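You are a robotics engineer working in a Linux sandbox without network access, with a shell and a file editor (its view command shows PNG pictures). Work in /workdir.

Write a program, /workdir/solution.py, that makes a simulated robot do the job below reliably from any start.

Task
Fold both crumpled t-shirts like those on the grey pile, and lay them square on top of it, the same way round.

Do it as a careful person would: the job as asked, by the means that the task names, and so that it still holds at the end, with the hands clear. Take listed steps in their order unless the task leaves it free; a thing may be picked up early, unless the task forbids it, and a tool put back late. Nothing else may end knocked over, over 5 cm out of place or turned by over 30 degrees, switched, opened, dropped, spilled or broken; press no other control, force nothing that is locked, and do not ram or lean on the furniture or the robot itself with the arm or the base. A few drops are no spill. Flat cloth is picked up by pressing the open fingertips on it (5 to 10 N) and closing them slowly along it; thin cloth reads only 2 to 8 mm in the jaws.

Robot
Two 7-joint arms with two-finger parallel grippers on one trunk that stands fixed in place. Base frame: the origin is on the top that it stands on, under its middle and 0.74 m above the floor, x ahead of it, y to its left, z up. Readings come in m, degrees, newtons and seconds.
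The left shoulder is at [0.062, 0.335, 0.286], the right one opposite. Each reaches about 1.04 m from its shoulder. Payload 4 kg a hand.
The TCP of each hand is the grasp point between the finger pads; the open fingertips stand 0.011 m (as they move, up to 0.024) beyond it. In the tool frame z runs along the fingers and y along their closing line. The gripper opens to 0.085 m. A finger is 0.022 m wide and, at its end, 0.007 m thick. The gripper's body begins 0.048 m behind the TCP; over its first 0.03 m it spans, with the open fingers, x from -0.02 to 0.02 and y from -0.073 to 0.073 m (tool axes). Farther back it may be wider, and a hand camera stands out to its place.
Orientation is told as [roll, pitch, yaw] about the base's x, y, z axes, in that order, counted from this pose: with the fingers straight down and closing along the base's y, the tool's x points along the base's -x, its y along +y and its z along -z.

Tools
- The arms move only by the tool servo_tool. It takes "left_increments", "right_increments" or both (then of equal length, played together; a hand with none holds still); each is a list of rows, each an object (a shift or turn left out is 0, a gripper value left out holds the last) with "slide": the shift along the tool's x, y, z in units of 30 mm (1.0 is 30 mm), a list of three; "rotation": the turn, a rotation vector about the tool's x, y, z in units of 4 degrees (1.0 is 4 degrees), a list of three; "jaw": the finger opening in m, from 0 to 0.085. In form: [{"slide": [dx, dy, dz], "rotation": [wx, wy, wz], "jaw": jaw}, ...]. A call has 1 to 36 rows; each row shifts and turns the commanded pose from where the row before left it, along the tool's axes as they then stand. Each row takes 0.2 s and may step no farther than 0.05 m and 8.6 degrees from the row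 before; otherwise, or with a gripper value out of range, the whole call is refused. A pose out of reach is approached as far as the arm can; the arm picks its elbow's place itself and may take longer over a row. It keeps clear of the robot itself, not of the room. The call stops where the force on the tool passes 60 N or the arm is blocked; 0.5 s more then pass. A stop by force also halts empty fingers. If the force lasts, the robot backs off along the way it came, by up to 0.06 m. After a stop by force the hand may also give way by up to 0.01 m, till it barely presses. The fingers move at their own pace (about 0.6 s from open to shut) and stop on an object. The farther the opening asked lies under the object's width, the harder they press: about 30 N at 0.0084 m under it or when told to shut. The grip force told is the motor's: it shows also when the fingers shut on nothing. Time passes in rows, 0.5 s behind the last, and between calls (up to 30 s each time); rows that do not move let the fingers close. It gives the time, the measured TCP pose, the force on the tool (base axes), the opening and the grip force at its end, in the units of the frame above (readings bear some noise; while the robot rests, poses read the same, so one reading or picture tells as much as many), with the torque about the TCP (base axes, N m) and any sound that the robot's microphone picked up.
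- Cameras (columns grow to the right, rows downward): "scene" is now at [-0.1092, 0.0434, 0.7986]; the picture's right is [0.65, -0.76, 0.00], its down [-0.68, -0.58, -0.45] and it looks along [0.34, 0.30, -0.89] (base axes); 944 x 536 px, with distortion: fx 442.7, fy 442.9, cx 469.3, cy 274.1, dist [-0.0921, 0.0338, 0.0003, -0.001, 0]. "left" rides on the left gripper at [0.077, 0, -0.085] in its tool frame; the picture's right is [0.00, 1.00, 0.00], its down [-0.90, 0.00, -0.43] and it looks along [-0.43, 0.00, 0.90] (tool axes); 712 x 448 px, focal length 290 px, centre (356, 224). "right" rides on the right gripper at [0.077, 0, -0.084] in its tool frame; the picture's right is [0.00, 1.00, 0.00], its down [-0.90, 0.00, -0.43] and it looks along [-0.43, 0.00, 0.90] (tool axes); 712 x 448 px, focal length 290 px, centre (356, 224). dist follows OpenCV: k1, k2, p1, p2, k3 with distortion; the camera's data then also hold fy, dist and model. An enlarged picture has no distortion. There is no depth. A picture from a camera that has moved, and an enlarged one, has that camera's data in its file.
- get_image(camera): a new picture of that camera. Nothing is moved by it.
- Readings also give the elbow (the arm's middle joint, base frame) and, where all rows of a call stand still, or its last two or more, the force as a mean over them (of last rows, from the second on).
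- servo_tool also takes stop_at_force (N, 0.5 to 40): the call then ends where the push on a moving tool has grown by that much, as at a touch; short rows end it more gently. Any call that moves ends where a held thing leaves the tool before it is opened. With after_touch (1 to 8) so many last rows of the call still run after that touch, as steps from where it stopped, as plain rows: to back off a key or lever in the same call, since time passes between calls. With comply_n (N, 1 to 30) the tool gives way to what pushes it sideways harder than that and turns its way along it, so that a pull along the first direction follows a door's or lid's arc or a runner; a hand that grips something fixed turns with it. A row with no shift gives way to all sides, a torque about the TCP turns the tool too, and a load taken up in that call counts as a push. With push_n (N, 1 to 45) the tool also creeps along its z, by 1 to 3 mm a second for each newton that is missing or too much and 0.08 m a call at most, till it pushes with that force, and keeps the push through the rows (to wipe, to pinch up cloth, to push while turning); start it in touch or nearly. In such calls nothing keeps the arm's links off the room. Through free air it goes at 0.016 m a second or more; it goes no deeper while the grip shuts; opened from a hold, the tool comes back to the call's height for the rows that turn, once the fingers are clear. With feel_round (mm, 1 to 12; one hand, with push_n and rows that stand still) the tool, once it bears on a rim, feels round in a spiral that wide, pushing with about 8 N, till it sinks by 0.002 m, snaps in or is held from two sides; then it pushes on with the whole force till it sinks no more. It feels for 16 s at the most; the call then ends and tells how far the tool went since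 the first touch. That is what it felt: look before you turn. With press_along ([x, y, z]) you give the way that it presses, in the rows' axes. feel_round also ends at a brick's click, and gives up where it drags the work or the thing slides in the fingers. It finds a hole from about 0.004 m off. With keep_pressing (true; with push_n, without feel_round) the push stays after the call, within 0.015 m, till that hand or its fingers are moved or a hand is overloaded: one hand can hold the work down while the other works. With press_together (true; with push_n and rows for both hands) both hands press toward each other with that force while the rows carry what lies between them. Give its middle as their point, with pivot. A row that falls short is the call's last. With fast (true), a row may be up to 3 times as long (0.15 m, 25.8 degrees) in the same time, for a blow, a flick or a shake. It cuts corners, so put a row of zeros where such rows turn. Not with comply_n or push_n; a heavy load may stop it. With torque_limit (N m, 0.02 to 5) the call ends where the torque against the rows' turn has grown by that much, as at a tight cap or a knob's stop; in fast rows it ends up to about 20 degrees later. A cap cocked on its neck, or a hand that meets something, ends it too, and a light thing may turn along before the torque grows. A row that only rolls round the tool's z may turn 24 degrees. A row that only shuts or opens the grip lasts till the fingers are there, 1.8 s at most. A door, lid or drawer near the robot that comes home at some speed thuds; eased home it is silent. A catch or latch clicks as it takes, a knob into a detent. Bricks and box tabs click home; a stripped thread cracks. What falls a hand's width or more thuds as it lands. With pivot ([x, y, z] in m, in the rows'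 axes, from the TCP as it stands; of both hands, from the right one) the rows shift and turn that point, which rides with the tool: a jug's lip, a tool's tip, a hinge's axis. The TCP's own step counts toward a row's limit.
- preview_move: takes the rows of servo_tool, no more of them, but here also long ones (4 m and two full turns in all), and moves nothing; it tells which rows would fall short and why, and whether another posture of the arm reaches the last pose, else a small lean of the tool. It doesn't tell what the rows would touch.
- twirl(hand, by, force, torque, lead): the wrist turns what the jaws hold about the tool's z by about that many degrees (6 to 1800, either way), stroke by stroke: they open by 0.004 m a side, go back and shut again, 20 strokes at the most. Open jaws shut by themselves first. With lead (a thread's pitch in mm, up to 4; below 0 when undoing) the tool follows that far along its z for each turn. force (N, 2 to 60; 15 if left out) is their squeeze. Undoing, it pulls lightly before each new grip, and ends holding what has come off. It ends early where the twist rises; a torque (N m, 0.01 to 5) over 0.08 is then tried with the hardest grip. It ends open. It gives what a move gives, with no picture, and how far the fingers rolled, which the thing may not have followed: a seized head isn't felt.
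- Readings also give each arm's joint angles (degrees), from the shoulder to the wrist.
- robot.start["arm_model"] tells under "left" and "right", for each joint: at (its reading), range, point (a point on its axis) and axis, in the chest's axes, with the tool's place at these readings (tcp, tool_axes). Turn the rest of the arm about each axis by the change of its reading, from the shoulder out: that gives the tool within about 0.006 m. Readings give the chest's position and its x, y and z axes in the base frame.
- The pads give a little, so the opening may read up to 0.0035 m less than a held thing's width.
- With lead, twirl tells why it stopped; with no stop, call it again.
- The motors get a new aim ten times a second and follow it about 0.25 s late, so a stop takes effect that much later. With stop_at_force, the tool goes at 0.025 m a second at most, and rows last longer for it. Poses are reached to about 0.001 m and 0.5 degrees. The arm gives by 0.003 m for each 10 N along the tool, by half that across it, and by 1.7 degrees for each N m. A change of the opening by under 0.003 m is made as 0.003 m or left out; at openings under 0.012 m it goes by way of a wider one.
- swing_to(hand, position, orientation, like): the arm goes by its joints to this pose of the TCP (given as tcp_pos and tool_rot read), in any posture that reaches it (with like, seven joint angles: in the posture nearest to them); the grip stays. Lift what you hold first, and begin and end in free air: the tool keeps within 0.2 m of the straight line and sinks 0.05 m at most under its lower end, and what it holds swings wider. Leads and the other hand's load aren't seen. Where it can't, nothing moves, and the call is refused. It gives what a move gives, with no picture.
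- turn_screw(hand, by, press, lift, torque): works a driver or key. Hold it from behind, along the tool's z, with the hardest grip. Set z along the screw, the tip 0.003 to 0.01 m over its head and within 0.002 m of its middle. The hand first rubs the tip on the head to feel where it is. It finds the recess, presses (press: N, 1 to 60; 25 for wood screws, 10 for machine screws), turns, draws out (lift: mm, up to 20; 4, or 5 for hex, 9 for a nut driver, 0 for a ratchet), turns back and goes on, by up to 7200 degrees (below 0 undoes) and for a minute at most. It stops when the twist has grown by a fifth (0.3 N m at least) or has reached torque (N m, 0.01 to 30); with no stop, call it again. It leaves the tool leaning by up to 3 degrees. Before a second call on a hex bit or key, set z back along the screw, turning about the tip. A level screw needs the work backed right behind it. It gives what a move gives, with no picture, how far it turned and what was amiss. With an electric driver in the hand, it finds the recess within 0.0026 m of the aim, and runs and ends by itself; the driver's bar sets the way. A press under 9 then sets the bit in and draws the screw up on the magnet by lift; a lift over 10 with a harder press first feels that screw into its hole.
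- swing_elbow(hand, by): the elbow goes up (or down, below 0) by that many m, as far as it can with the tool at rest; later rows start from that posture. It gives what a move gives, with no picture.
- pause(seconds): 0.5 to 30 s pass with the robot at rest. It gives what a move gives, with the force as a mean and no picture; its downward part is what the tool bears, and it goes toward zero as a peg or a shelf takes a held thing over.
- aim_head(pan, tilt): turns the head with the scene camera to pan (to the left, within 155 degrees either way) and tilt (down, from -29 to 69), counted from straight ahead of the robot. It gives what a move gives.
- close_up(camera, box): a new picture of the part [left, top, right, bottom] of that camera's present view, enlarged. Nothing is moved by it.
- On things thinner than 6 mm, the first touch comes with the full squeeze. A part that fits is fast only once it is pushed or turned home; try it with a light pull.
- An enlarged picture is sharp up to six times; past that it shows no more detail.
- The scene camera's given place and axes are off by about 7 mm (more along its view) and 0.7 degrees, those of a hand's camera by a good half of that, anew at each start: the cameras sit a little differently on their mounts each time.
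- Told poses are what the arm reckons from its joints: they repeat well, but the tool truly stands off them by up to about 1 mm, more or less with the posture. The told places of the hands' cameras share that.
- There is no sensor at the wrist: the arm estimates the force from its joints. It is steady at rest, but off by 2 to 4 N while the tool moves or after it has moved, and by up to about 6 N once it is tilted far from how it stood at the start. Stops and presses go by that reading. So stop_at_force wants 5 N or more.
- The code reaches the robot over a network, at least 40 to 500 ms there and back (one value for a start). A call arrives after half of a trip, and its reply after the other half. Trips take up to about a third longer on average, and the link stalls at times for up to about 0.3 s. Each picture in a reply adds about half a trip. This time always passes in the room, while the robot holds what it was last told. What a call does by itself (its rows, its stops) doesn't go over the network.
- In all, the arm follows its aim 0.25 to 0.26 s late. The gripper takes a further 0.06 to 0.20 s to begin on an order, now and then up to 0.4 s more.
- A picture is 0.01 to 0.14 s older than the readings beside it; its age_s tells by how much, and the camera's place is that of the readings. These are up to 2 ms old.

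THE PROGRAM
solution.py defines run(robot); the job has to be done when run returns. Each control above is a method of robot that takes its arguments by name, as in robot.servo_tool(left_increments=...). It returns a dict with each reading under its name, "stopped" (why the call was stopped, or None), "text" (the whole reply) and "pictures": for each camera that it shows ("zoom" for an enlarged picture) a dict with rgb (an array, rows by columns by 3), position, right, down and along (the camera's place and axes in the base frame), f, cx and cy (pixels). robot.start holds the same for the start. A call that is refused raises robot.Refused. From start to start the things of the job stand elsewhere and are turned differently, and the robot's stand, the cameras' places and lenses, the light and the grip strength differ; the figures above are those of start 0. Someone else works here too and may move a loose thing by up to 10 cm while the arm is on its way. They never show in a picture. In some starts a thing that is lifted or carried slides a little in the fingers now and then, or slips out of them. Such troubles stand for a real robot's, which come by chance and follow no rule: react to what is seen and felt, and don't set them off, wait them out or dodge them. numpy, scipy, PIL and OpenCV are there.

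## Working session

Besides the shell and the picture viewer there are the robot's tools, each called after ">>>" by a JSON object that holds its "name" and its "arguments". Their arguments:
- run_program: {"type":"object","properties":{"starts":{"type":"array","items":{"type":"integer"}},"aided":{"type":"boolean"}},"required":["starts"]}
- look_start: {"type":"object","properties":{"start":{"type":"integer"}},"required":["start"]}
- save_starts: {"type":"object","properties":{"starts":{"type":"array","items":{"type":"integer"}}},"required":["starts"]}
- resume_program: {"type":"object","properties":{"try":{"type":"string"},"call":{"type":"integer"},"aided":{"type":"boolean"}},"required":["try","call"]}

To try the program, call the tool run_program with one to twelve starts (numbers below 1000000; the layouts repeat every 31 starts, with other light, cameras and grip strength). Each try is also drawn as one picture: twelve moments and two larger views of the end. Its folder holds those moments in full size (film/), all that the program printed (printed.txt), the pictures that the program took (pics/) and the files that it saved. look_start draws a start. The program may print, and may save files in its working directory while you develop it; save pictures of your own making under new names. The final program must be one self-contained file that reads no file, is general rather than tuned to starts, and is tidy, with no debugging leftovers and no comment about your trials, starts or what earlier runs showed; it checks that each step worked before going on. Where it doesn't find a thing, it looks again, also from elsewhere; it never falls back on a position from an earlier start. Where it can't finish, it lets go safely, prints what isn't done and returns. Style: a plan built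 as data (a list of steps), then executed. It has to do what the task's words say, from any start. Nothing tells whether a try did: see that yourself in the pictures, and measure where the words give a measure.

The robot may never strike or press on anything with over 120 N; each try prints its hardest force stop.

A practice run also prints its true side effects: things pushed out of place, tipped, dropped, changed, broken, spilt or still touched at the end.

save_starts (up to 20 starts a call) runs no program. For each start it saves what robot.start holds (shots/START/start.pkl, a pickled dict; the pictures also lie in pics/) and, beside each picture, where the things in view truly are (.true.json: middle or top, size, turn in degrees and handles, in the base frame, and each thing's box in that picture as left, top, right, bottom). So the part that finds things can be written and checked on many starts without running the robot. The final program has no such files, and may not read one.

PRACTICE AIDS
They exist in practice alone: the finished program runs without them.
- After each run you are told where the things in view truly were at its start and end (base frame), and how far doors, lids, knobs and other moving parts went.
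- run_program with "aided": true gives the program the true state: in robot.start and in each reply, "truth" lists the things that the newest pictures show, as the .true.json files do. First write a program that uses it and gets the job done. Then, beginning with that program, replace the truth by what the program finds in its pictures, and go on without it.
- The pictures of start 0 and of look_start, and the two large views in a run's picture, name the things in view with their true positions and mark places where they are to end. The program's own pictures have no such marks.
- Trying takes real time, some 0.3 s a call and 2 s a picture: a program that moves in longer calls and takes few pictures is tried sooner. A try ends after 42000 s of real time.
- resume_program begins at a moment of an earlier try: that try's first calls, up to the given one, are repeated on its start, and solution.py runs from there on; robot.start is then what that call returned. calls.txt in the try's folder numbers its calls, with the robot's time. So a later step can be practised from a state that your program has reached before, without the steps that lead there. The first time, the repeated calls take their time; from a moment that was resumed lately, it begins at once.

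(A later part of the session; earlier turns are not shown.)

```bash
cd /workdir && cat src/20_sight.py src/25_shirt.py
```

```text
# ------------------------------------------------------------------ pictures

UNSEEN_EDGE = 1.5


def robot_balls(arms, but=None):
    """Balls (x, y, z, radius) that wrap the robot as it stands, but for one hand."""
    balls = [POST_BALLS[:-2] * [1, 1, 1, 0.9], STAND_BALLS]
    for hand in HANDS:
        tip, axes = arms.measured(hand)
        elbow = np.array(arms.readings[hand + "_elbow"])
        links = np.vstack([np.linspace(SHOULDER[hand], elbow, 14),
                           np.linspace(elbow, tip - WRIST_TO_TIP * axes[:, 2], 10)])
        balls.append(np.c_[links, np.full(len(links), 0.07)])
        if hand != but:
            balls.append(np.c_[tip + HAND_BALLS[:, :3] @ axes.T, np.full(len(HAND_BALLS), 0.075)])
    return np.vstack(balls)


class View:
    """A picture with its camera, and the part of it that the robot leaves free."""

    def __init__(self, picture, camera, arms, table=None):
        self.rgb, self.table = np.ascontiguousarray(picture["rgb"]), table
        self.place = np.array(picture["position"])
        self.axes = np.array([picture[name] for name in ("right", "down", "along")])
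        self.lens = np.array([[picture["f"], 0, picture["cx"]],
                              [0, picture.get("fy", picture["f"]), picture["cy"]], [0, 0, 1]])
        self.distortion = np.array(picture.get("dist", np.zeros(5)), float)
        self.free = np.ones(self.rgb.shape[:2], np.uint8)
        rows, columns = np.indices(self.free.shape)
        rays = self.rays(np.stack([columns, rows], -1)[2::4, 2::4])
        balls = robot_balls(arms, but=camera)
        offsets = balls[:, :3] - self.place
        hidden = (rays @ offsets.T > np.sqrt(excess(norm(offsets) ** 2 - balls[:, 3] ** 2))).any(-1)
        self.free[hidden[rows // 4, columns // 4]] = 0
        if camera in HANDS:
            across, down = (columns - picture["cx"]) / picture["f"], (rows - picture["cy"]) / picture["f"]
            gap = arms.opening(camera) * 4 - 0.05
            self.free[(down > 0.16 + 0.5 * excess(np.abs(across) - 0.55)) & (np.abs(across) > gap)] = 0
            self.free[down > 0.58] = 0

    def rays(self, pixels):
        flat = cv2.undistortPoints(np.float64(pixels).reshape(-1, 1, 2), self.lens, self.distortion)[:, 0]
        return unit(np.c_[flat, np.ones(len(flat))] @ self.axes).reshape(np.shape(pixels)[:-1] + (3,))

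    def chart(self, centre, half, cell, z=0.0, covered=None):
        """The level plane at height z as seen from straight above; 'covered' tells where cloth is expected."""
        steps = np.arange(-half, half, cell)
        places = np.stack(np.meshgrid(steps, steps), -1) + centre
        local = (np.dstack([places, np.full(places.shape[:2], z)]) - self.place) @ self.axes.T
        flat = local[..., :2] / np.maximum(local[..., 2:], 1e-3)
        square = np.minimum((flat ** 2).sum(-1, keepdims=True), 4)
        flat = flat * (1 + self.distortion[0] * square + self.distortion[1] * square ** 2)
        pixels = np.float32(flat * self.lens.diagonal()[:2] + self.lens[:2, 2])
        rgb = cv2.remap(self.rgb, pixels, None, cv2.INTER_LINEAR, borderMode=cv2.BORDER_REPLICATE)
        seen = cv2.remap(self.free, pixels, None, cv2.INTER_NEAREST) > 0
        bare = seen & (self.table.margin(places) > 0) if self.table else seen
        return Chart(places, rgb, seen, bare & ~covered(places) if covered else bare)


class Chart:
    """A map of colours, told as lightness and tint against the bare table."""

    def __init__(self, places, rgb, seen, bare):
        self.places, self.seen = places, seen
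        self.corner, self.cell = places[0, 0], places[0, 1, 0] - places[0, 0, 0]
        tone = np.log(cv2.GaussianBlur(np.float32(rgb), (0, 0), 0.8) + 8)
        if bare.any():
            known = tone[bare]
            tone -= np.median(known[known.sum(1) >= np.percentile(known.sum(1), 70)], axis=0)
        self.light, self.tint = tone.mean(-1), tone[..., ::2] - tone[..., 1:2]
        self.stripe = seen & (self.tint[..., 1] < -0.36) & (self.light > -0.9)

    def fill_from(self, chart):
        """Takes over from another chart of the same places what this one has not seen."""
        gap = ~self.seen
        for name in ("light", "tint", "stripe", "seen"):
            getattr(self, name)[gap] = getattr(chart, name)[gap]

    def cells(self, points):
        return (np.asarray(points) - self.corner) / self.cell

    def sample(self, image, points):
        return ndimage.map_coordinates(np.float32(image), np.moveaxis(self.cells(points), -1, 0)[::-1],
                                       order=1, mode="nearest")

    def cloth(self, tint):
        """Where cloth of that tint shows; grey cloth where the tint is None."""
        dark = self.seen & (self.light < -0.38)
        if tint is None:
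            return dark & (norm(self.tint) < 0.3) & (self.tint[..., 1] - self.tint[..., 0] > 0.06)
        return dark & (self.tint @ unit(tint) > np.maximum(0.42 * norm(tint), 0.85 * norm(self.tint)))

    def patches(self, mask, least=0.008):
        """The connected patches of a mask with their holes filled, the largest first."""
        labels, _ = ndimage.label(ndimage.binary_fill_holes(ndimage.binary_opening(mask)))
        areas = np.bincount(labels.ravel())[1:] * self.cell ** 2
        return [labels == i + 1 for i in np.argsort(-areas) if areas[i] > least]

    def outline(self, patch, step=0.004):
        """Evenly spaced points round a patch, anticlockwise."""
        ring = max(cv2.findContours(np.uint8(patch), cv2.RETR_EXTERNAL, cv2.CHAIN_APPROX_NONE)[0], key=len)
        ring = ndimage.gaussian_filter1d(np.float64(ring[::-1, 0]), 1, axis=0, mode="wrap")
        return resampled(self.corner + ring * self.cell, step)


def resampled(ring, step):
    ring = np.vstack([ring, ring[:1]])
    along = np.r_[0, np.cumsum(norm(np.diff(ring, axis=0)))]
    return np.stack([np.interp(np.arange(0, along[-1], step), along, ring[:, i]) for i in (0, 1)], -1)


@dataclass
class Table:
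    """The top's four edges as outward normals and offsets, the one that the robot faces first."""
    normals: np.ndarray
    offsets: np.ndarray

    def margin(self, points):
        """How far points lie within the edges."""
        return (self.offsets - np.asarray(points) @ self.normals.T).min(-1)

    def refine(self, chart):
        """Corrects the front edge by a closer view of it."""
        near = [(np.array(middle) @ self.normals[0], length) for angle, length, *middle in straight_edges(chart)
                if abs(wrap(angle - bearing(self.normals[0]))) < 3]
        near = [(offset, length) for offset, length in near if abs(offset - self.offsets[0]) < 0.04]
        if near:
            self.offsets[0] = max(near, key=lambda edge: edge[1])[0]

    @property
    def walls(self):
        """Planes that the arms stay behind: a wall may stand at any edge but the front one."""
        return [(normal, max(offset + 0.03, (STAND_BALLS[:, :2] @ normal).max() + 0.14))
                for normal, offset in zip(self.normals[1:], self.offsets[1:])]


def straight_edges(chart):
    """Straight edges other than those of garments, as (outward bearing, length in sight, x, y)."""
    lines = cv2.createLineSegmentDetector().detect(np.uint8(np.clip(220 + 300 * chart.light, 0, 255)))[0]
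    for ends in [] if lines is None else chart.corner + lines.reshape(-1, 2, 2) * chart.cell:
        outward = left_of(unit(ends[1] - ends[0]))
        outward *= np.sign(outward @ ends[0])
        points = np.linspace(*ends, 20)
        inner, outer = (np.median(chart.sample(chart.light, points + d * outward)) for d in (-0.02, 0.02))
        length = norm(ends[1] - ends[0]) * chart.sample(chart.seen, points).mean()
        if inner > -0.42 and length > (0.12 if outer > -0.55 else 0.3):
            yield bearing(outward), length, *ends.mean(0)


def find_table(charts):
    """Finds the top as the nearest long straight edges round the robot's stands."""
    segments = np.array([edge for chart in charts for edge in straight_edges(chart)])
    if not len(segments):
        raise Setback("the table's edges are not in sight")
    angles, lengths, middles = segments[:, 0], segments[:, 1], segments[:, 2:]
    apart = wrap(angles - angles[:, None], 90)
    votes = (np.abs(apart) < 2.5) * lengths ** 2
    best = votes.sum(1).argmax()
    normals = heading(angles[best] + np.average(apart[best], weights=votes[best]) + np.arange(4) * 90.0)
    reaches, offsets = normals @ middles.T, np.full(4, UNSEEN_EDGE)
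    for side in (0, 2, 1, 3) * 2:
        reach, beside = reaches[side], [side - 1, (side + 1) % 4]
        along = ((np.abs(wrap(angles - bearing(normals[side]))) < 3) & (reaches[beside].T < offsets[beside]).all(1)
                 & (reach > (STAND_BALLS[:, :2] @ normals[side]).max() + 0.02))
        support = (np.abs(reach - reach[:, None]) < 0.025) * along * lengths ** 2
        edges = np.flatnonzero(along & (support.sum(1) > 0.3 ** 2))
        offsets[side] = (np.average(reach, weights=support[edges[reach[edges].argmin()]]) if len(edges)
                         else UNSEEN_EDGE)
    spans = offsets + np.roll(offsets, 2)
    front = np.argmax(np.where(spans == spans.min(), normals[:, 0], -2))
    return Table(np.roll(normals, -front, 0), np.roll(offsets, -front))


def find_things(chart, table):
    """The garments on the table: (tint, or None for the grey pile; middle; area in sight)."""
    on_table = table.margin(chart.places) > 0
    coloured = chart.seen & (chart.light < -0.5) & (norm(chart.tint) > 0.28) & (chart.tint[..., 1] > -0.2)
    things = [(np.median(chart.tint[patch], axis=0), patch) for patch in chart.patches(coloured & on_table, 0.004)]
    things += [(None, patch) for patch in chart.patches(chart.cloth(None) & on_table, 0.006)]
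    return [(tint, chart.places[patch].mean(0), patch.sum() * chart.cell ** 2) for tint, patch in things]


# ------------------------------------------------------------------ the shirt's pattern

@dataclass
class Frame:
    """Axes on a garment: 'along' runs toward its collar and 'across' to the left of that."""
    origin: np.ndarray
    collar: float

    @property
    def along(self):
        return heading(self.collar)

    @property
    def across(self):
        return left_of(self.along)

    def place(self, local):
        return self.origin + np.asarray(local) @ [self.along, self.across]

    def local(self, points):
        return (points - self.origin) @ np.transpose([self.along, self.across])

    def carrying(self, local):
        return Frame(self.place(local.origin), self.collar + local.collar)


def mirrored(half):
    half = np.array(half, float)
    return np.vstack([half * [1, -1], half[::-1]])


def filled(polygon, step=0.03):
    """Points on and within a polygon."""
    grid = np.stack(np.meshgrid(*map(np.arange, polygon.min(0), polygon.max(0), (step, step))), -1).reshape(-1, 2)
    inside = [cv2.pointPolygonTest(np.float32(polygon), point.tolist(), False) > 0 for point in grid]
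    return np.vstack([resampled(polygon, step), grid[inside]])


# A flat t-shirt, counted from the middle of its hem.
HALF_BODY, ARMPIT, STRIPE, LENGTH = 0.157, 0.25, 0.262, 0.418
PATTERN = mirrored([(0, HALF_BODY), (ARMPIT, HALF_BODY), (0.245, 0.195), (0.32, 0.235), (0.4, 0.065), (LENGTH, 0.05)])
HEM_MISFIT = 0.045
# Where the sides are folded under: narrower than the result, since the folds ease while it hangs.
FOLD_AT_HEM, FOLD_AT_SHOULDER = 0.078, 0.085
# Where the tucked shirt is taken to be doubled, and how far behind the pile's middle the fingers then end.
WAIST, FOLD_BEHIND_MIDDLE = 0.19, 0.09


class Sighting:
    """A garment as it lies in a chart."""

    def __init__(self, chart, patch, table):
        self.chart, self.patch, self.table = chart, patch, table
        self.outline = chart.outline(patch)
        self.middle = chart.places[patch].mean(0)
        self.hidden = chart.sample(ndimage.binary_dilation(~chart.seen, iterations=3), self.outline) > 0.5

    def covers(self, points):
        return self.chart.sample(self.patch, points) > 0.5

    def extent(self, start, direction):
        """How far the cloth reaches from a point on it."""
        steps = np.arange(0, 0.5, 0.001)
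        return steps[np.argmin(self.covers(start + steps[:, None] * direction))]

    def on_print(self, points):
        return self.chart.sample(self.patch & (self.chart.stripe | (self.chart.light > -0.38)), points) > 0.5

    def shows_print(self):
        return (self.chart.stripe & self.patch).sum() * self.chart.cell ** 2 > 0.0001

    def stripe(self):
        """A frame on the print's yellow stripe, if all of it shows; the collar may lie either way."""
        for patch in self.chart.patches(self.chart.stripe & self.patch, 0.001)[:1]:
            points = self.chart.places[patch]
            variances, axes = np.linalg.eigh(np.cov(points.T))
            if np.sqrt(12 * variances[1]) > 0.1:
                return Frame(points.mean(0), bearing(axes[:, 0]))
        return None

    def body(self):
        """The frame of a shirt that lies face up at its full length, else None."""
        frame = self.stripe()
        if frame is None:
            return None
        above, below = (self.extent(frame.origin, side * frame.along) for side in (1, -1))
        if above > below:
            frame, above, below = Frame(frame.origin, frame.collar + 180), below, above
        if not (0.115 < above < 0.17 and STRIPE - 0.04 < below < STRIPE + 0.03):
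            return None
        return Frame(frame.place((-STRIPE, 0)), frame.collar)

    def half_widths(self, body, side, levels):
        return np.array([self.extent(body.place((level, 0)), side * body.across) for level in levels])

    def is_open(self, body, side):
        """Whether that side of the body lies spread out, with its sleeve."""
        return (np.abs(self.half_widths(body, side, (0.06, 0.13, 0.2)) - HALF_BODY).max() < 0.022
                and self.half_widths(body, side, (0.28, 0.3, 0.32)).max() > 0.17)

    def is_tucked(self, body, side):
        """Whether that side of the body is folded under, with nothing sticking out."""
        widths = self.half_widths(body, side, np.arange(0.05, 0.36, 0.02))
        return 0.055 < widths.min() and widths.max() < 0.11

    def fold_grips(self, body, side):
        """Where to take a flat shirt to tuck a side under: near the hem and near the shoulder."""
        shift = np.clip(self.half_widths(body, side, [0.06])[0] - HALF_BODY, -0.012, 0.012)
        hem = STRIPE - self.extent(body.place((STRIPE, side * 0.05)), -body.along)
        return body.place([(hem + 0.035, side * (FOLD_AT_HEM + shift)), (0.35, side * FOLD_AT_SHOULDER)])

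    def packet(self):
        """The frame on the stripe of a folded shirt, with the corners of its outline in that frame."""
        frame = self.stripe()
        if frame is None:
            raise Setback("the print of the folded shirt does not show")
        if frame.local(self.middle)[0] < 0:
            frame.collar += 180
        local = frame.local(self.outline)
        return frame, local.min(0), local.max(0)

    def corners(self):
        """Indices of the outline's convex corners."""
        before, after = (np.roll(self.outline, shift, 0) - self.outline for shift in (10, -10))
        turn = wrap(bearing(after) - bearing(-before))
        return np.flatnonzero((turn == ndimage.maximum_filter1d(turn, 15, mode="wrap")) & (turn > 45))

    def hem_candidates(self):
        """Pairs of corners a hem's width apart, as (misfit to a straight edge with square sides, corners)."""
        count, sure = len(self.outline), ~self.hidden & (self.table.margin(self.outline) > -0.005)
        for first, last in itertools.permutations(self.corners(), 2):
            ends = self.outline[[last, first]]
            width = norm(ends[1] - ends[0])
            if abs(width - 2 * HALF_BODY + 0.015) < 0.045 and sure[[first, last]].all():
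                local = Frame(ends.mean(0), bearing(ends[1] - ends[0]) - 90).local(self.outline)
                edge = np.arange(first, first + (last - first) % count) % count
                sides = [local[(index + way * np.arange(5, 40)) % count] for index, way in ((first, -1), (last, 1))]
                skews = sorted(np.abs(np.abs(side[:, 1]) - HALF_BODY).mean() + excess(0.15 - side[-1, 0]) / 2 for side in sides)
                bow = np.abs(local[edge, 0]).max() + 0.03 * (~sure[edge]).mean()
                yield bow / 2 + skews[0] + skews[1] / 4 + abs(width - 2 * HALF_BODY + 0.008) / 4, ends

    def hem(self):
        """The two corners of the hem, if it shows; seen from the collar the left one comes first."""
        misfit, ends = min(self.hem_candidates(), key=lambda candidate: candidate[0], default=(np.inf, None))
        return ends if misfit < HEM_MISFIT else None

    def tips(self):
        """Points just within the outline's tips, the farthest from the middle first."""
        distance = norm(self.outline - self.middle)
        peaks = np.flatnonzero(distance == ndimage.maximum_filter1d(distance, 25, mode="wrap"))
        cloth = self.chart.places[self.patch]
        return [cloth[norm(cloth - self.outline[i]) < 0.028].mean(0) for i in peaks[np.argsort(-distance[peaks])]]
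```

```bash
cd /workdir && cat src/30_moves.py src/35_eyes.py src/40_places.py
```

```text
# ------------------------------------------------------------------ paths for the hands

PRESSED, HOVER, HAUL_HEIGHT, TRAIL_LENGTH = -0.0015, 0.16, 0.6, 0.5


def with_hover(keys):
    """Adds the places in free air from which a path begins and at which it ends."""
    first, last = (key.moved(HOVER * UP, level=0, firm=0, speed=0.2) for key in (keys[0], keys[-1]))
    return [first] + keys + [last]


def pair_ways(grips, closing, stages):
    """Ways for two hands to take cloth at two points and carry it through stages.

    A stage is (middle of the grips, how far they have turned, height, speed).
    """
    middle, half, line = np.mean(grips, 0), norm(grips[1] - grips[0]) / 2, bearing(grips[1] - grips[0])
    for hands, at_ease in ((("right", "left"), 90), (("left", "right"), -90)):
        poses = [np.array([*place, wrap(line + turn - at_ease) + at_ease, z, speed])
                 for place, turn, z, speed in [(middle, 0, PRESSED, 0.2)] + stages]
        if max(abs(pose[2] - at_ease) for pose in poses) > 125:
            continue
        dense = poses[:1]
        for start, end in zip(poses, poses[1:]):
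            count = int(abs(end[2] - start[2]) // 30) + 1
            dense += [np.r_[pose[:4], end[4]] for pose in np.linspace(start, end, count + 1)[1:]]
        yield {hand: with_hover([Key(at(pose[:2] + side * half * heading(pose[2]), pose[3]),
                                     closing + pose[2] - dense[0][2], 1.0 if i == 0 else 0.3 * (pose[3] < 0.02), pose[4])
                                 for i, pose in enumerate(dense)]) for hand, side in zip(hands, (-1, 1))}


def lay_ways(held, grips, goal, length, turn_over=False, run=None):
    """Lifts cloth of that length by its edge (frame 'held') till it hangs free, and trails it out into 'goal'.

    With a run, only so much of the length is trailed out.
    """
    bite, aside = held.local(np.mean(grips, 0)) * (1, -1 if turn_over else 1)
    turn, spare = goal.collar - held.collar + 180 * turn_over, length - (run or length)
    stages = [(goal.place((max(along - spare, bite), aside)), turn, z, speed) for along, z, speed in (
        (length - 0.02, length + 0.03, 0.22), (length - 0.02, length - 0.02, 0.1),
        (0.13, 0.1, 0.22), (0.04, 0.025, 0.15), (bite + 0.005, 0.008, 0.1))]
    rising = np.mean(grips, 0) + 0.1 * unit(stages[0][0] - np.mean(grips, 0))
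    stages[:0] = [(rising, 0, 0.22, 0.25), ((rising + stages[0][0]) / 2, 0, length + 0.03, 0.25)]
    return pair_ways(grips, held.collar, stages)


def tuck_ways(grips, outward, height):
    """Lifts a shirt along a fold line till its side hangs, and lays it back over that side."""
    stages = [(np.mean(grips, 0) - outward * inward, 0, z, speed) for inward, z, speed in (
        (0.35 * height, 0.7 * height, 0.15), (height, height + 0.015, 0.15), (0.93 * height, 0.78 * height, 0.12),
        (0.53 * height, 0.32 * height, 0.12), (0.03, 0.025, 0.1), (0.004, 0.013, 0.06))]
    return pair_ways(grips, bearing(outward), stages)


def stack_ways(body, grips, pile, top):
    """Lifts a tucked shirt across its middle and lays it, doubled, on the pile with the hem half under."""
    drop = LENGTH - WAIST - 0.02
    stages = [(np.mean(grips, 0), 0, 0.12, 0.15), (np.mean(grips, 0), 0, top + drop + 0.06, 0.2)]
    stages += [(pile.place((along - FOLD_BEHIND_MIDDLE, 0)), pile.collar - body.collar, top + z, speed)
               for along, z, speed in ((drop + 0.02, drop + 0.06, 0.15), (drop + 0.02, drop + 0.02, 0.05),
                                       (drop - 0.02, drop - 0.035, 0.12), (0.06, 0.045, 0.12), (0, 0.02, 0.06))]
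    return pair_ways(grips, body.collar, stages)


def haul_route(hand, start, trail, berth):
    """Points from start to a trail's far end, as high as the arm is at ease, round the front of its stand."""
    base, end = SHOULDER[hand][:2], trail.place((TRAIL_LENGTH, 0))
    first, last = bearing(start - base), bearing(end - base)
    corners = [start, *(base + berth * heading(np.linspace(first, last, 5 if abs(last - first) > 110 else 2)[1:-1])), end]
    points = np.vstack([start] + [np.linspace(a, b, int(norm(b - a) // 0.16) + 2)[1:]
                                  for a, b in zip(corners, corners[1:])]) - base
    radii = np.maximum(norm(points), berth)
    return np.c_[base + unit(points) * radii[:, None],
                 np.interp(radii, (0.2, 0.31, 0.55, 0.8), (0.3, HAUL_HEIGHT, HAUL_HEIGHT, 0.38))]


def trail_keys(hand, start, route, trail):
    """From a key on, lifts cloth till it hangs free, lands its low end and trails the rest out."""
    base = SHOULDER[hand][:2]
    tips = [at((start.tip + route[0]) / 2, max(0.25, start.tip[2])), *route, at(route[-1], min(0.44, route[-1, 2])),
            at(trail.place((0.1, 0)), 0.06), at(trail.origin, 0.012)]
    return [Key(tip, start.closing + 0.7 * (bearing(tip[:2] - base) - bearing(start.tip[:2] - base)),
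                0.3 * (tip[2] < 0.02), 0.24) for tip in tips]


def haul_ways(hand, grip, closing, route, trail):
    start = Key(at(grip, PRESSED), closing, 1.0)
    yield {hand: with_hover([start] + trail_keys(hand, start, route, trail))}


def tow_ways(start, end, top):
    """Rests the open fingertips on the pile and slides it along."""
    for hand in HANDS:
        out = (start + end) / 2 - SHOULDER[hand][:2]
        for lean in (-42, -30, -15, 0, 15, 30):
            keys = [Key(at(spot, top), bearing(out) - 90, speed=0.1, lean=lean * unit(out), firm=3)
                    for spot in (start, end)]
            yield {hand: with_hover(keys)}


def push_ways(start, end, inward):
    """Pushes the pile low on its side with the open fingertips, the hand leaning away from it."""
    keys = [Key(at(spot, 0.005), bearing(inward) + 90, 0.25, 0.08, -30 * inward, 0.2)
            for spot in np.linspace(start, end, 3)]
    return ({hand: with_hover([keys[0].moved(at(-0.045 * inward, 0))] + keys + [keys[-1].moved(at(-0.045 * inward, 0))])}
            for hand in HANDS)


# ------------------------------------------------------------------ looking

CAMERA_ON_HAND = np.array([0.077, 0, -0.108])
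# Turns the hand so that what it pointed at lies in the middle of what the fingers leave free of the picture.
AIM_CAMERA = Rotation.from_euler("y", 10.4, degrees=True).as_matrix()


@dataclass(eq=False)
class Garment:
    """A shirt or the pile, as last seen."""
    name: str
    tint: np.ndarray
    middle: np.ndarray
    height: float
    footprint: np.ndarray = None


class Eyes:
    """Finds the table and the garments with the head's and the hands' cameras."""

    def __init__(self, arms):
        self.arms, self.table = arms, None

    def view(self, camera):
        return View(self.arms.call("get_image", camera=camera)["pictures"][camera], camera, self.arms, self.table)

    def sweep_head(self):
        for pan in (120, -120, -50, 50, 0):
            self.arms.call("aim_head", pan=pan, tilt=69 if abs(pan) > 90 else 62)
            yield self.view("scene").chart((0, 0), 1.5, 0.005)

    def sweep_hands(self, spots):
        for spot in spots:
            if self.table.margin(spot) > 0:
                yield self.look_down(at(spot, 0), 0.6).chart(spot, 0.7, 0.005)

    def look_round(self):
        """Looks with the head, then with the hands where the arms hide the table; gives what each look shows."""
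        for sweep in (self.sweep_head(), self.sweep_hands([(0.25, 0.62), (0.25, -0.62), (0.55, 0.35)]),
                      self.sweep_hands([(0.25, 0), (-0.15, 0.65), (-0.15, -0.65), (0.65, 0.65)]), self.sweep_head()):
            charts = list(sweep)
            self.table = self.table or find_table(charts)
            yield sorted((thing for chart in charts for thing in find_things(chart, self.table)),
                         key=lambda thing: -thing[2])

    def look_down(self, target, distance):
        """A view from a hand's camera, as nearly from straight above the target as an arm can get."""
        leans = np.vstack([np.zeros((1, 2))] + [tilt * heading(np.arange(0, 360, 30)) for tilt in (8, 16, 26, 38)])
        rolls = np.arange(0, 360, 20)
        leans, rolls = np.repeat(leans, len(rolls), 0), np.tile(rolls, len(leans))
        gaze = tool_axes(rolls, leans)
        axes = gaze @ AIM_CAMERA
        tips = target - distance * gaze[..., 2] - axes @ CAMERA_ON_HAND
        options = []
        for hand in HANDS:
            near, joints, _ = strain(hand, tips, axes, Room(self.table.walls, parked_balls(other(hand))))
            costs = 3 * (near ** 2).sum(1) + (norm(leans) / 12) ** 2 + (joints[:, 6] / 120) ** 4
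            options += [(costs[i], hand, i) for i in np.argsort(costs)[:3]]
        for _, hand, i in sorted(options):
            self.arms.park(other(hand))
            self.arms.set_jaws([hand], WIDE_OPEN)
            if self.arms.swing(hand, tips[i], axes[i]) or self.arms.park(hand) and self.arms.swing(hand, tips[i], axes[i]):
                return self.view(hand)
        return self.view("scene")

    def find_in(self, chart, garment):
        cloth = np.uint8(chart.cloth(garment.tint) & (self.table.margin(chart.places) > -0.03))
        cloth = cv2.morphologyEx(cloth, cv2.MORPH_OPEN, np.ones((3, 3)))
        cloth = cv2.morphologyEx(cloth, cv2.MORPH_CLOSE, cv2.getStructuringElement(cv2.MORPH_ELLIPSE, (11, 11)))
        return next((Sighting(chart, patch, self.table) for patch in chart.patches(cloth)), None)

    def sight_from_above(self, garment, distance):
        """Looks down at a garment, and once more toward any part of it that is out of sight."""
        view = self.look_down(at(garment.middle, 0), distance)
        self.table.refine(view.chart(garment.middle, 0.5, 0.004))
        chart = view.chart(garment.middle, 0.5, 0.002, garment.height)
        sighting = self.find_in(chart, garment)
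        if sighting is not None and sighting.hidden.sum() > 3:
            view = self.look_down(at((sighting.middle + 2 * sighting.outline[sighting.hidden].mean(0)) / 3, 0), distance)
            chart.fill_from(view.chart(garment.middle, 0.5, 0.002, garment.height))
            sighting = self.find_in(chart, garment)
        return sighting

    def sight(self, garment, distance=0.6):
        """How a garment lies now; where it is no longer at its place, it is looked for all round."""
        sighting, rounds = self.sight_from_above(garment, distance), self.look_round()
        while sighting is None:
            things = next(rounds, None)
            if things is None:
                raise Setback(f"{garment.name} is nowhere to be seen")
            for _, garment.middle, _ in [thing for thing in things if same_colour(thing[0], garment.tint)][:2]:
                sighting = sighting or self.sight_from_above(garment, distance)
        garment.middle, garment.footprint = sighting.middle, filled(sighting.outline)
        return sighting

    def still_there(self, hand, garment, sighting):
        """Whether the cloth under a hovering hand lies as it was sighted."""
        below = self.arms.tip(hand)[:2]
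        chart = self.view(hand).chart(below, 0.45, 0.003, garment.height, sighting.covers)
        before, now = sighting.covers(chart.places), chart.cloth(garment.tint)
        gone = ndimage.binary_erosion(before & ~now & chart.seen, iterations=5) & ~sighting.on_print(chart.places)
        come = ndimage.binary_erosion(now & ~before, iterations=8)
        return not (gone | come)[(norm(chart.places - below) < 0.1) & (self.table.margin(chart.places) > 0)].any()


def same_colour(tint, other_tint):
    if tint is None or other_tint is None:
        return tint is other_tint
    return unit(tint) @ unit(other_tint) > 0.7


# ------------------------------------------------------------------ where things go on the table

STANDS, STAND_RADIUS = np.array([[0, 0], SHOULDER["left"][:2], SHOULDER["right"][:2]]), 0.048
BETWEEN_HANDS = np.array([0.3, 0.0])
FLAT_SHIRT = filled(PATTERN)
TRAIL = filled(mirrored([(0, 0.02), (0.15, 0.1), (0.35, 0.1), (TRAIL_LENGTH, 0.03)]))


def grid(low, high, step):
    return np.stack(np.meshgrid(*map(np.arange, low, high, (step, step))), -1).reshape(-1, 2)


def stand_clearance(points):
    return norm(points[:, None] - STANDS).min() - STAND_RADIUS


def shortfall(clearance, wanted, least):
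    """The cost of a clearance: nothing where it is as wanted, 4 at the least that will do."""
    return np.inf if clearance < least else (2 * excess(wanted - clearance) / (wanted - least)) ** 2


class Site:
    """The table with what lies on it, to tell where else there is room."""

    def __init__(self, table, things=(), reserved=()):
        """Things are (footprint, height); reserved are footprints that are to stay free."""
        footprints = [footprint for footprint, _ in things]
        self.table, self.room = table, Room(table.walls)
        self.things = cKDTree(np.vstack(footprints)) if things else None
        self.taken = cKDTree(np.vstack([*footprints, *reserved])) if things else None
        for thing in things:
            self.room = self.room.plus(balls_round(*thing))

    def crowding(self, points, overhang=0.0):
        """The cost of laying something on those points."""
        cost = shortfall(self.table.margin(points).min(), 0.03, -overhang) + shortfall(stand_clearance(points), 0.04, 0.008)
        if self.taken and cost < np.inf:
            cost += shortfall(self.taken.query(points)[0].min(), 0.07, 0.02)
        return cost

    def hauls(self, hand, grip, trails):
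        """Routes to the trails as (cost, route, trail): cloth should hang over the table and brush nothing."""
        for (cost, trail), berth in itertools.product(trails[:200], (0.21, 0.31)):
            route = haul_route(hand, grip, trail, berth)
            below = route[1:, :2]
            cost += (shortfall(self.table.margin(below).min(), 0.06, -0.1) + shortfall(norm(below).min(), 0.2, 0.08)
                     + shortfall(-norm(np.vstack([below, trail.origin]) - SHOULDER[hand][:2]).max(), -0.6, -0.9)
                     + shortfall(-norm(grip - SHOULDER[hand][:2]), -0.65, -0.95)
                     + shortfall(route[:, 2].max(), HAUL_HEIGHT, 0.45))
            if self.things and (self.things.query(below)[0] < 0.08)[route[1:, 2] < HAUL_HEIGHT - 0.02].any():
                cost += 30
            yield cost, route, trail


def balls_round(footprint, height):
    """Balls that wrap a low thing."""
    middle = footprint.mean(0)
    rim = footprint[((footprint - middle) @ heading(np.arange(0, 360, 45)).T).argmax(0)]
    return np.c_[rim - 0.06 * unit(rim - middle), np.tile((height - 0.05, 0.05), (len(rim), 1))]


def tuck_fits(body, side, grips, site, height=0.14):
    if site.table.margin(grips).min() < 0.012:
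        return []
    return feasible_fits(tuck_ways(grips, side * body.across, height), site.room)


def waist_grips(body):
    return body.place([(WAIST, -0.068), (WAIST, 0.068)])


def first_cost(fits):
    return fits[0].cost if fits else np.inf


def total(pose):
    return pose[0] + pose[1]


def work_poses(site):
    """Poses in which a flat shirt has room and both hands can tuck it, as (cost, cost of laying it so, frame)."""
    poses = []
    for collar in range(0, 360, 15):
        frames = [Frame(middle - LENGTH / 2 * heading(collar), collar) for middle in grid((0.2, -0.24), (0.42, 0.22), 0.015)]
        costs = np.array([site.crowding(frame.place(FLAT_SHIRT), 0.2)
                          + shortfall(site.table.margin(frame.place(mirrored([(0, 0.09), (0.39, 0.09)]))).min(), 0.06, -0.005)
                          + (norm(frame.place((LENGTH / 2, 0)) - BETWEEN_HANDS) / 0.2) ** 2 for frame in frames])
        origins, tried = np.array([frame.origin for frame in frames]), [(np.inf, 0, None)]
        while len(tried) < 6 and costs.min() + 2.5 < min(map(total, tried)):
            body = frames[costs.argmin()]
            tucks = [tuck_fits(body, side, body.place([(0.035, side * FOLD_AT_HEM), (0.35, side * FOLD_AT_SHOULDER)]), site)
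                     for side in (-1, 1)]
            lays = feasible_fits(lay_ways(body, body.place([(0, -0.14), (0, 0.14)]), body, LENGTH), site.room) if all(tucks) else []
            tried.append((costs.min() + sum(map(first_cost, tucks)) / 2,
                          (first_cost(lays) + min(first_cost(lays[1:]), 12)) / 2, body))
            costs[norm(origins - body.origin) < 0.04] = np.inf
        poses.append(min(tried, key=total))
    return sorted((pose for pose in poses if total(pose) < np.inf), key=total)


def stacking_place(table, home, shape, top):
    """Where the pile is to stand for both hands to reach it, and the poses of a flat shirt that go with that."""
    front, along = table.normals[0], table.normals[1]
    free_poses = work_poses(Site(table))
    within_reach = norm(home.origin - STANDS[1:]).max() < 0.85
    options = [(0, home, work_poses(Site(table, [(home.place(shape), top)])))] if within_reach else []
    for inside, aside in itertools.product((0.06, 0.09, 0.13, 0.18), np.arange(0.2, 0.6, 0.03)):
        pile = Frame(front * (table.offsets[0] - inside) + along * (BETWEEN_HANDS @ along + aside), home.collar)
        outline = cKDTree(pile.place(shape))
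        poses = [(cost + shortfall(outline.query(body.place(FLAT_SHIRT))[0].min(), 0.09, 0.03), lay, body)
                 for cost, lay, body in free_poses]
        options.append((3 + Site(table).crowding(pile.place(shape), 0.07), pile, poses))

    def bound(option):
        return option[0] + min(map(total, option[2]), default=np.inf)

    best = (np.inf, None, [])
    for option in sorted(options, key=bound):
        if bound(option) >= bound(best):
            break
        base, pile, poses = option
        poses = [(cost + first_cost(feasible_fits(stack_ways(body, waist_grips(body), pile, top), Room(table.walls))),
                  lay, body) for cost, lay, body in sorted(poses, key=total)[:8] if cost < np.inf]
        best = min(best, (base, pile, poses), key=bound)
    if best[1] is None:
        raise Setback("there is no room to fold a shirt within reach of both hands")
    return best[1], [(cost, body) for cost, _, body in best[2] if cost < np.inf]


def trail_poses(site, middles, step, preference):
    """Where a shirt can be trailed out, as (cost, frame from the hand's end on), the best first."""
    poses = []
    for middle, collar in itertools.product(middles, range(0, 360, step)):
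        frame = Frame(middle - TRAIL_LENGTH / 2 * heading(collar), collar)
        poses.append((site.crowding(frame.place(TRAIL), 0.03) + preference(middle, collar), frame))
    return sorted((pose for pose in poses if pose[0] < np.inf), key=lambda pose: pose[0])


def trails_between_hands(site):
    return trail_poses(site, grid((0.17, -0.24), (0.4, 0.25), 0.04), 15,
                       lambda middle, collar: (norm(middle - BETWEEN_HANDS) / 0.15) ** 2 + (wrap(collar - 90, 180) / 35) ** 2)


def trails_aside(site, start):
    middles = grid((-0.4, -0.96), (0.8, 1), 0.06)
    return trail_poses(site, middles[np.abs(middles[:, 1]) > 0.45], 45,
                       lambda middle, _: ((norm(middle - STANDS[1:]).min() - 0.42) / 0.1) ** 2 + 2 * norm(middle - start))


def next_stop(pile, goal, shape, table, longest):
    """The next place of the pile on its way to a goal, going round the front of the robot's stands."""
    way = goal - pile.origin
    stop = pile.origin + way / np.ceil(norm(way) / longest)
    outline = pile.place(shape) - pile.origin
    least = min(0.02, stand_clearance(outline + pile.origin), stand_clearance(outline + goal)) - 0.002

    def clear(start, end):
        return all(stand_clearance(outline + spot) >= least for spot in np.linspace(start, end, 30))

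    for out in np.arange(0, 0.2, 0.005):
        spot = stop + out * table.normals[0]
        if clear(pile.origin, spot) and clear(spot, goal) and table.margin(spot) > 0.045:
            return spot
    raise Setback("there is no free way for the pile")
```

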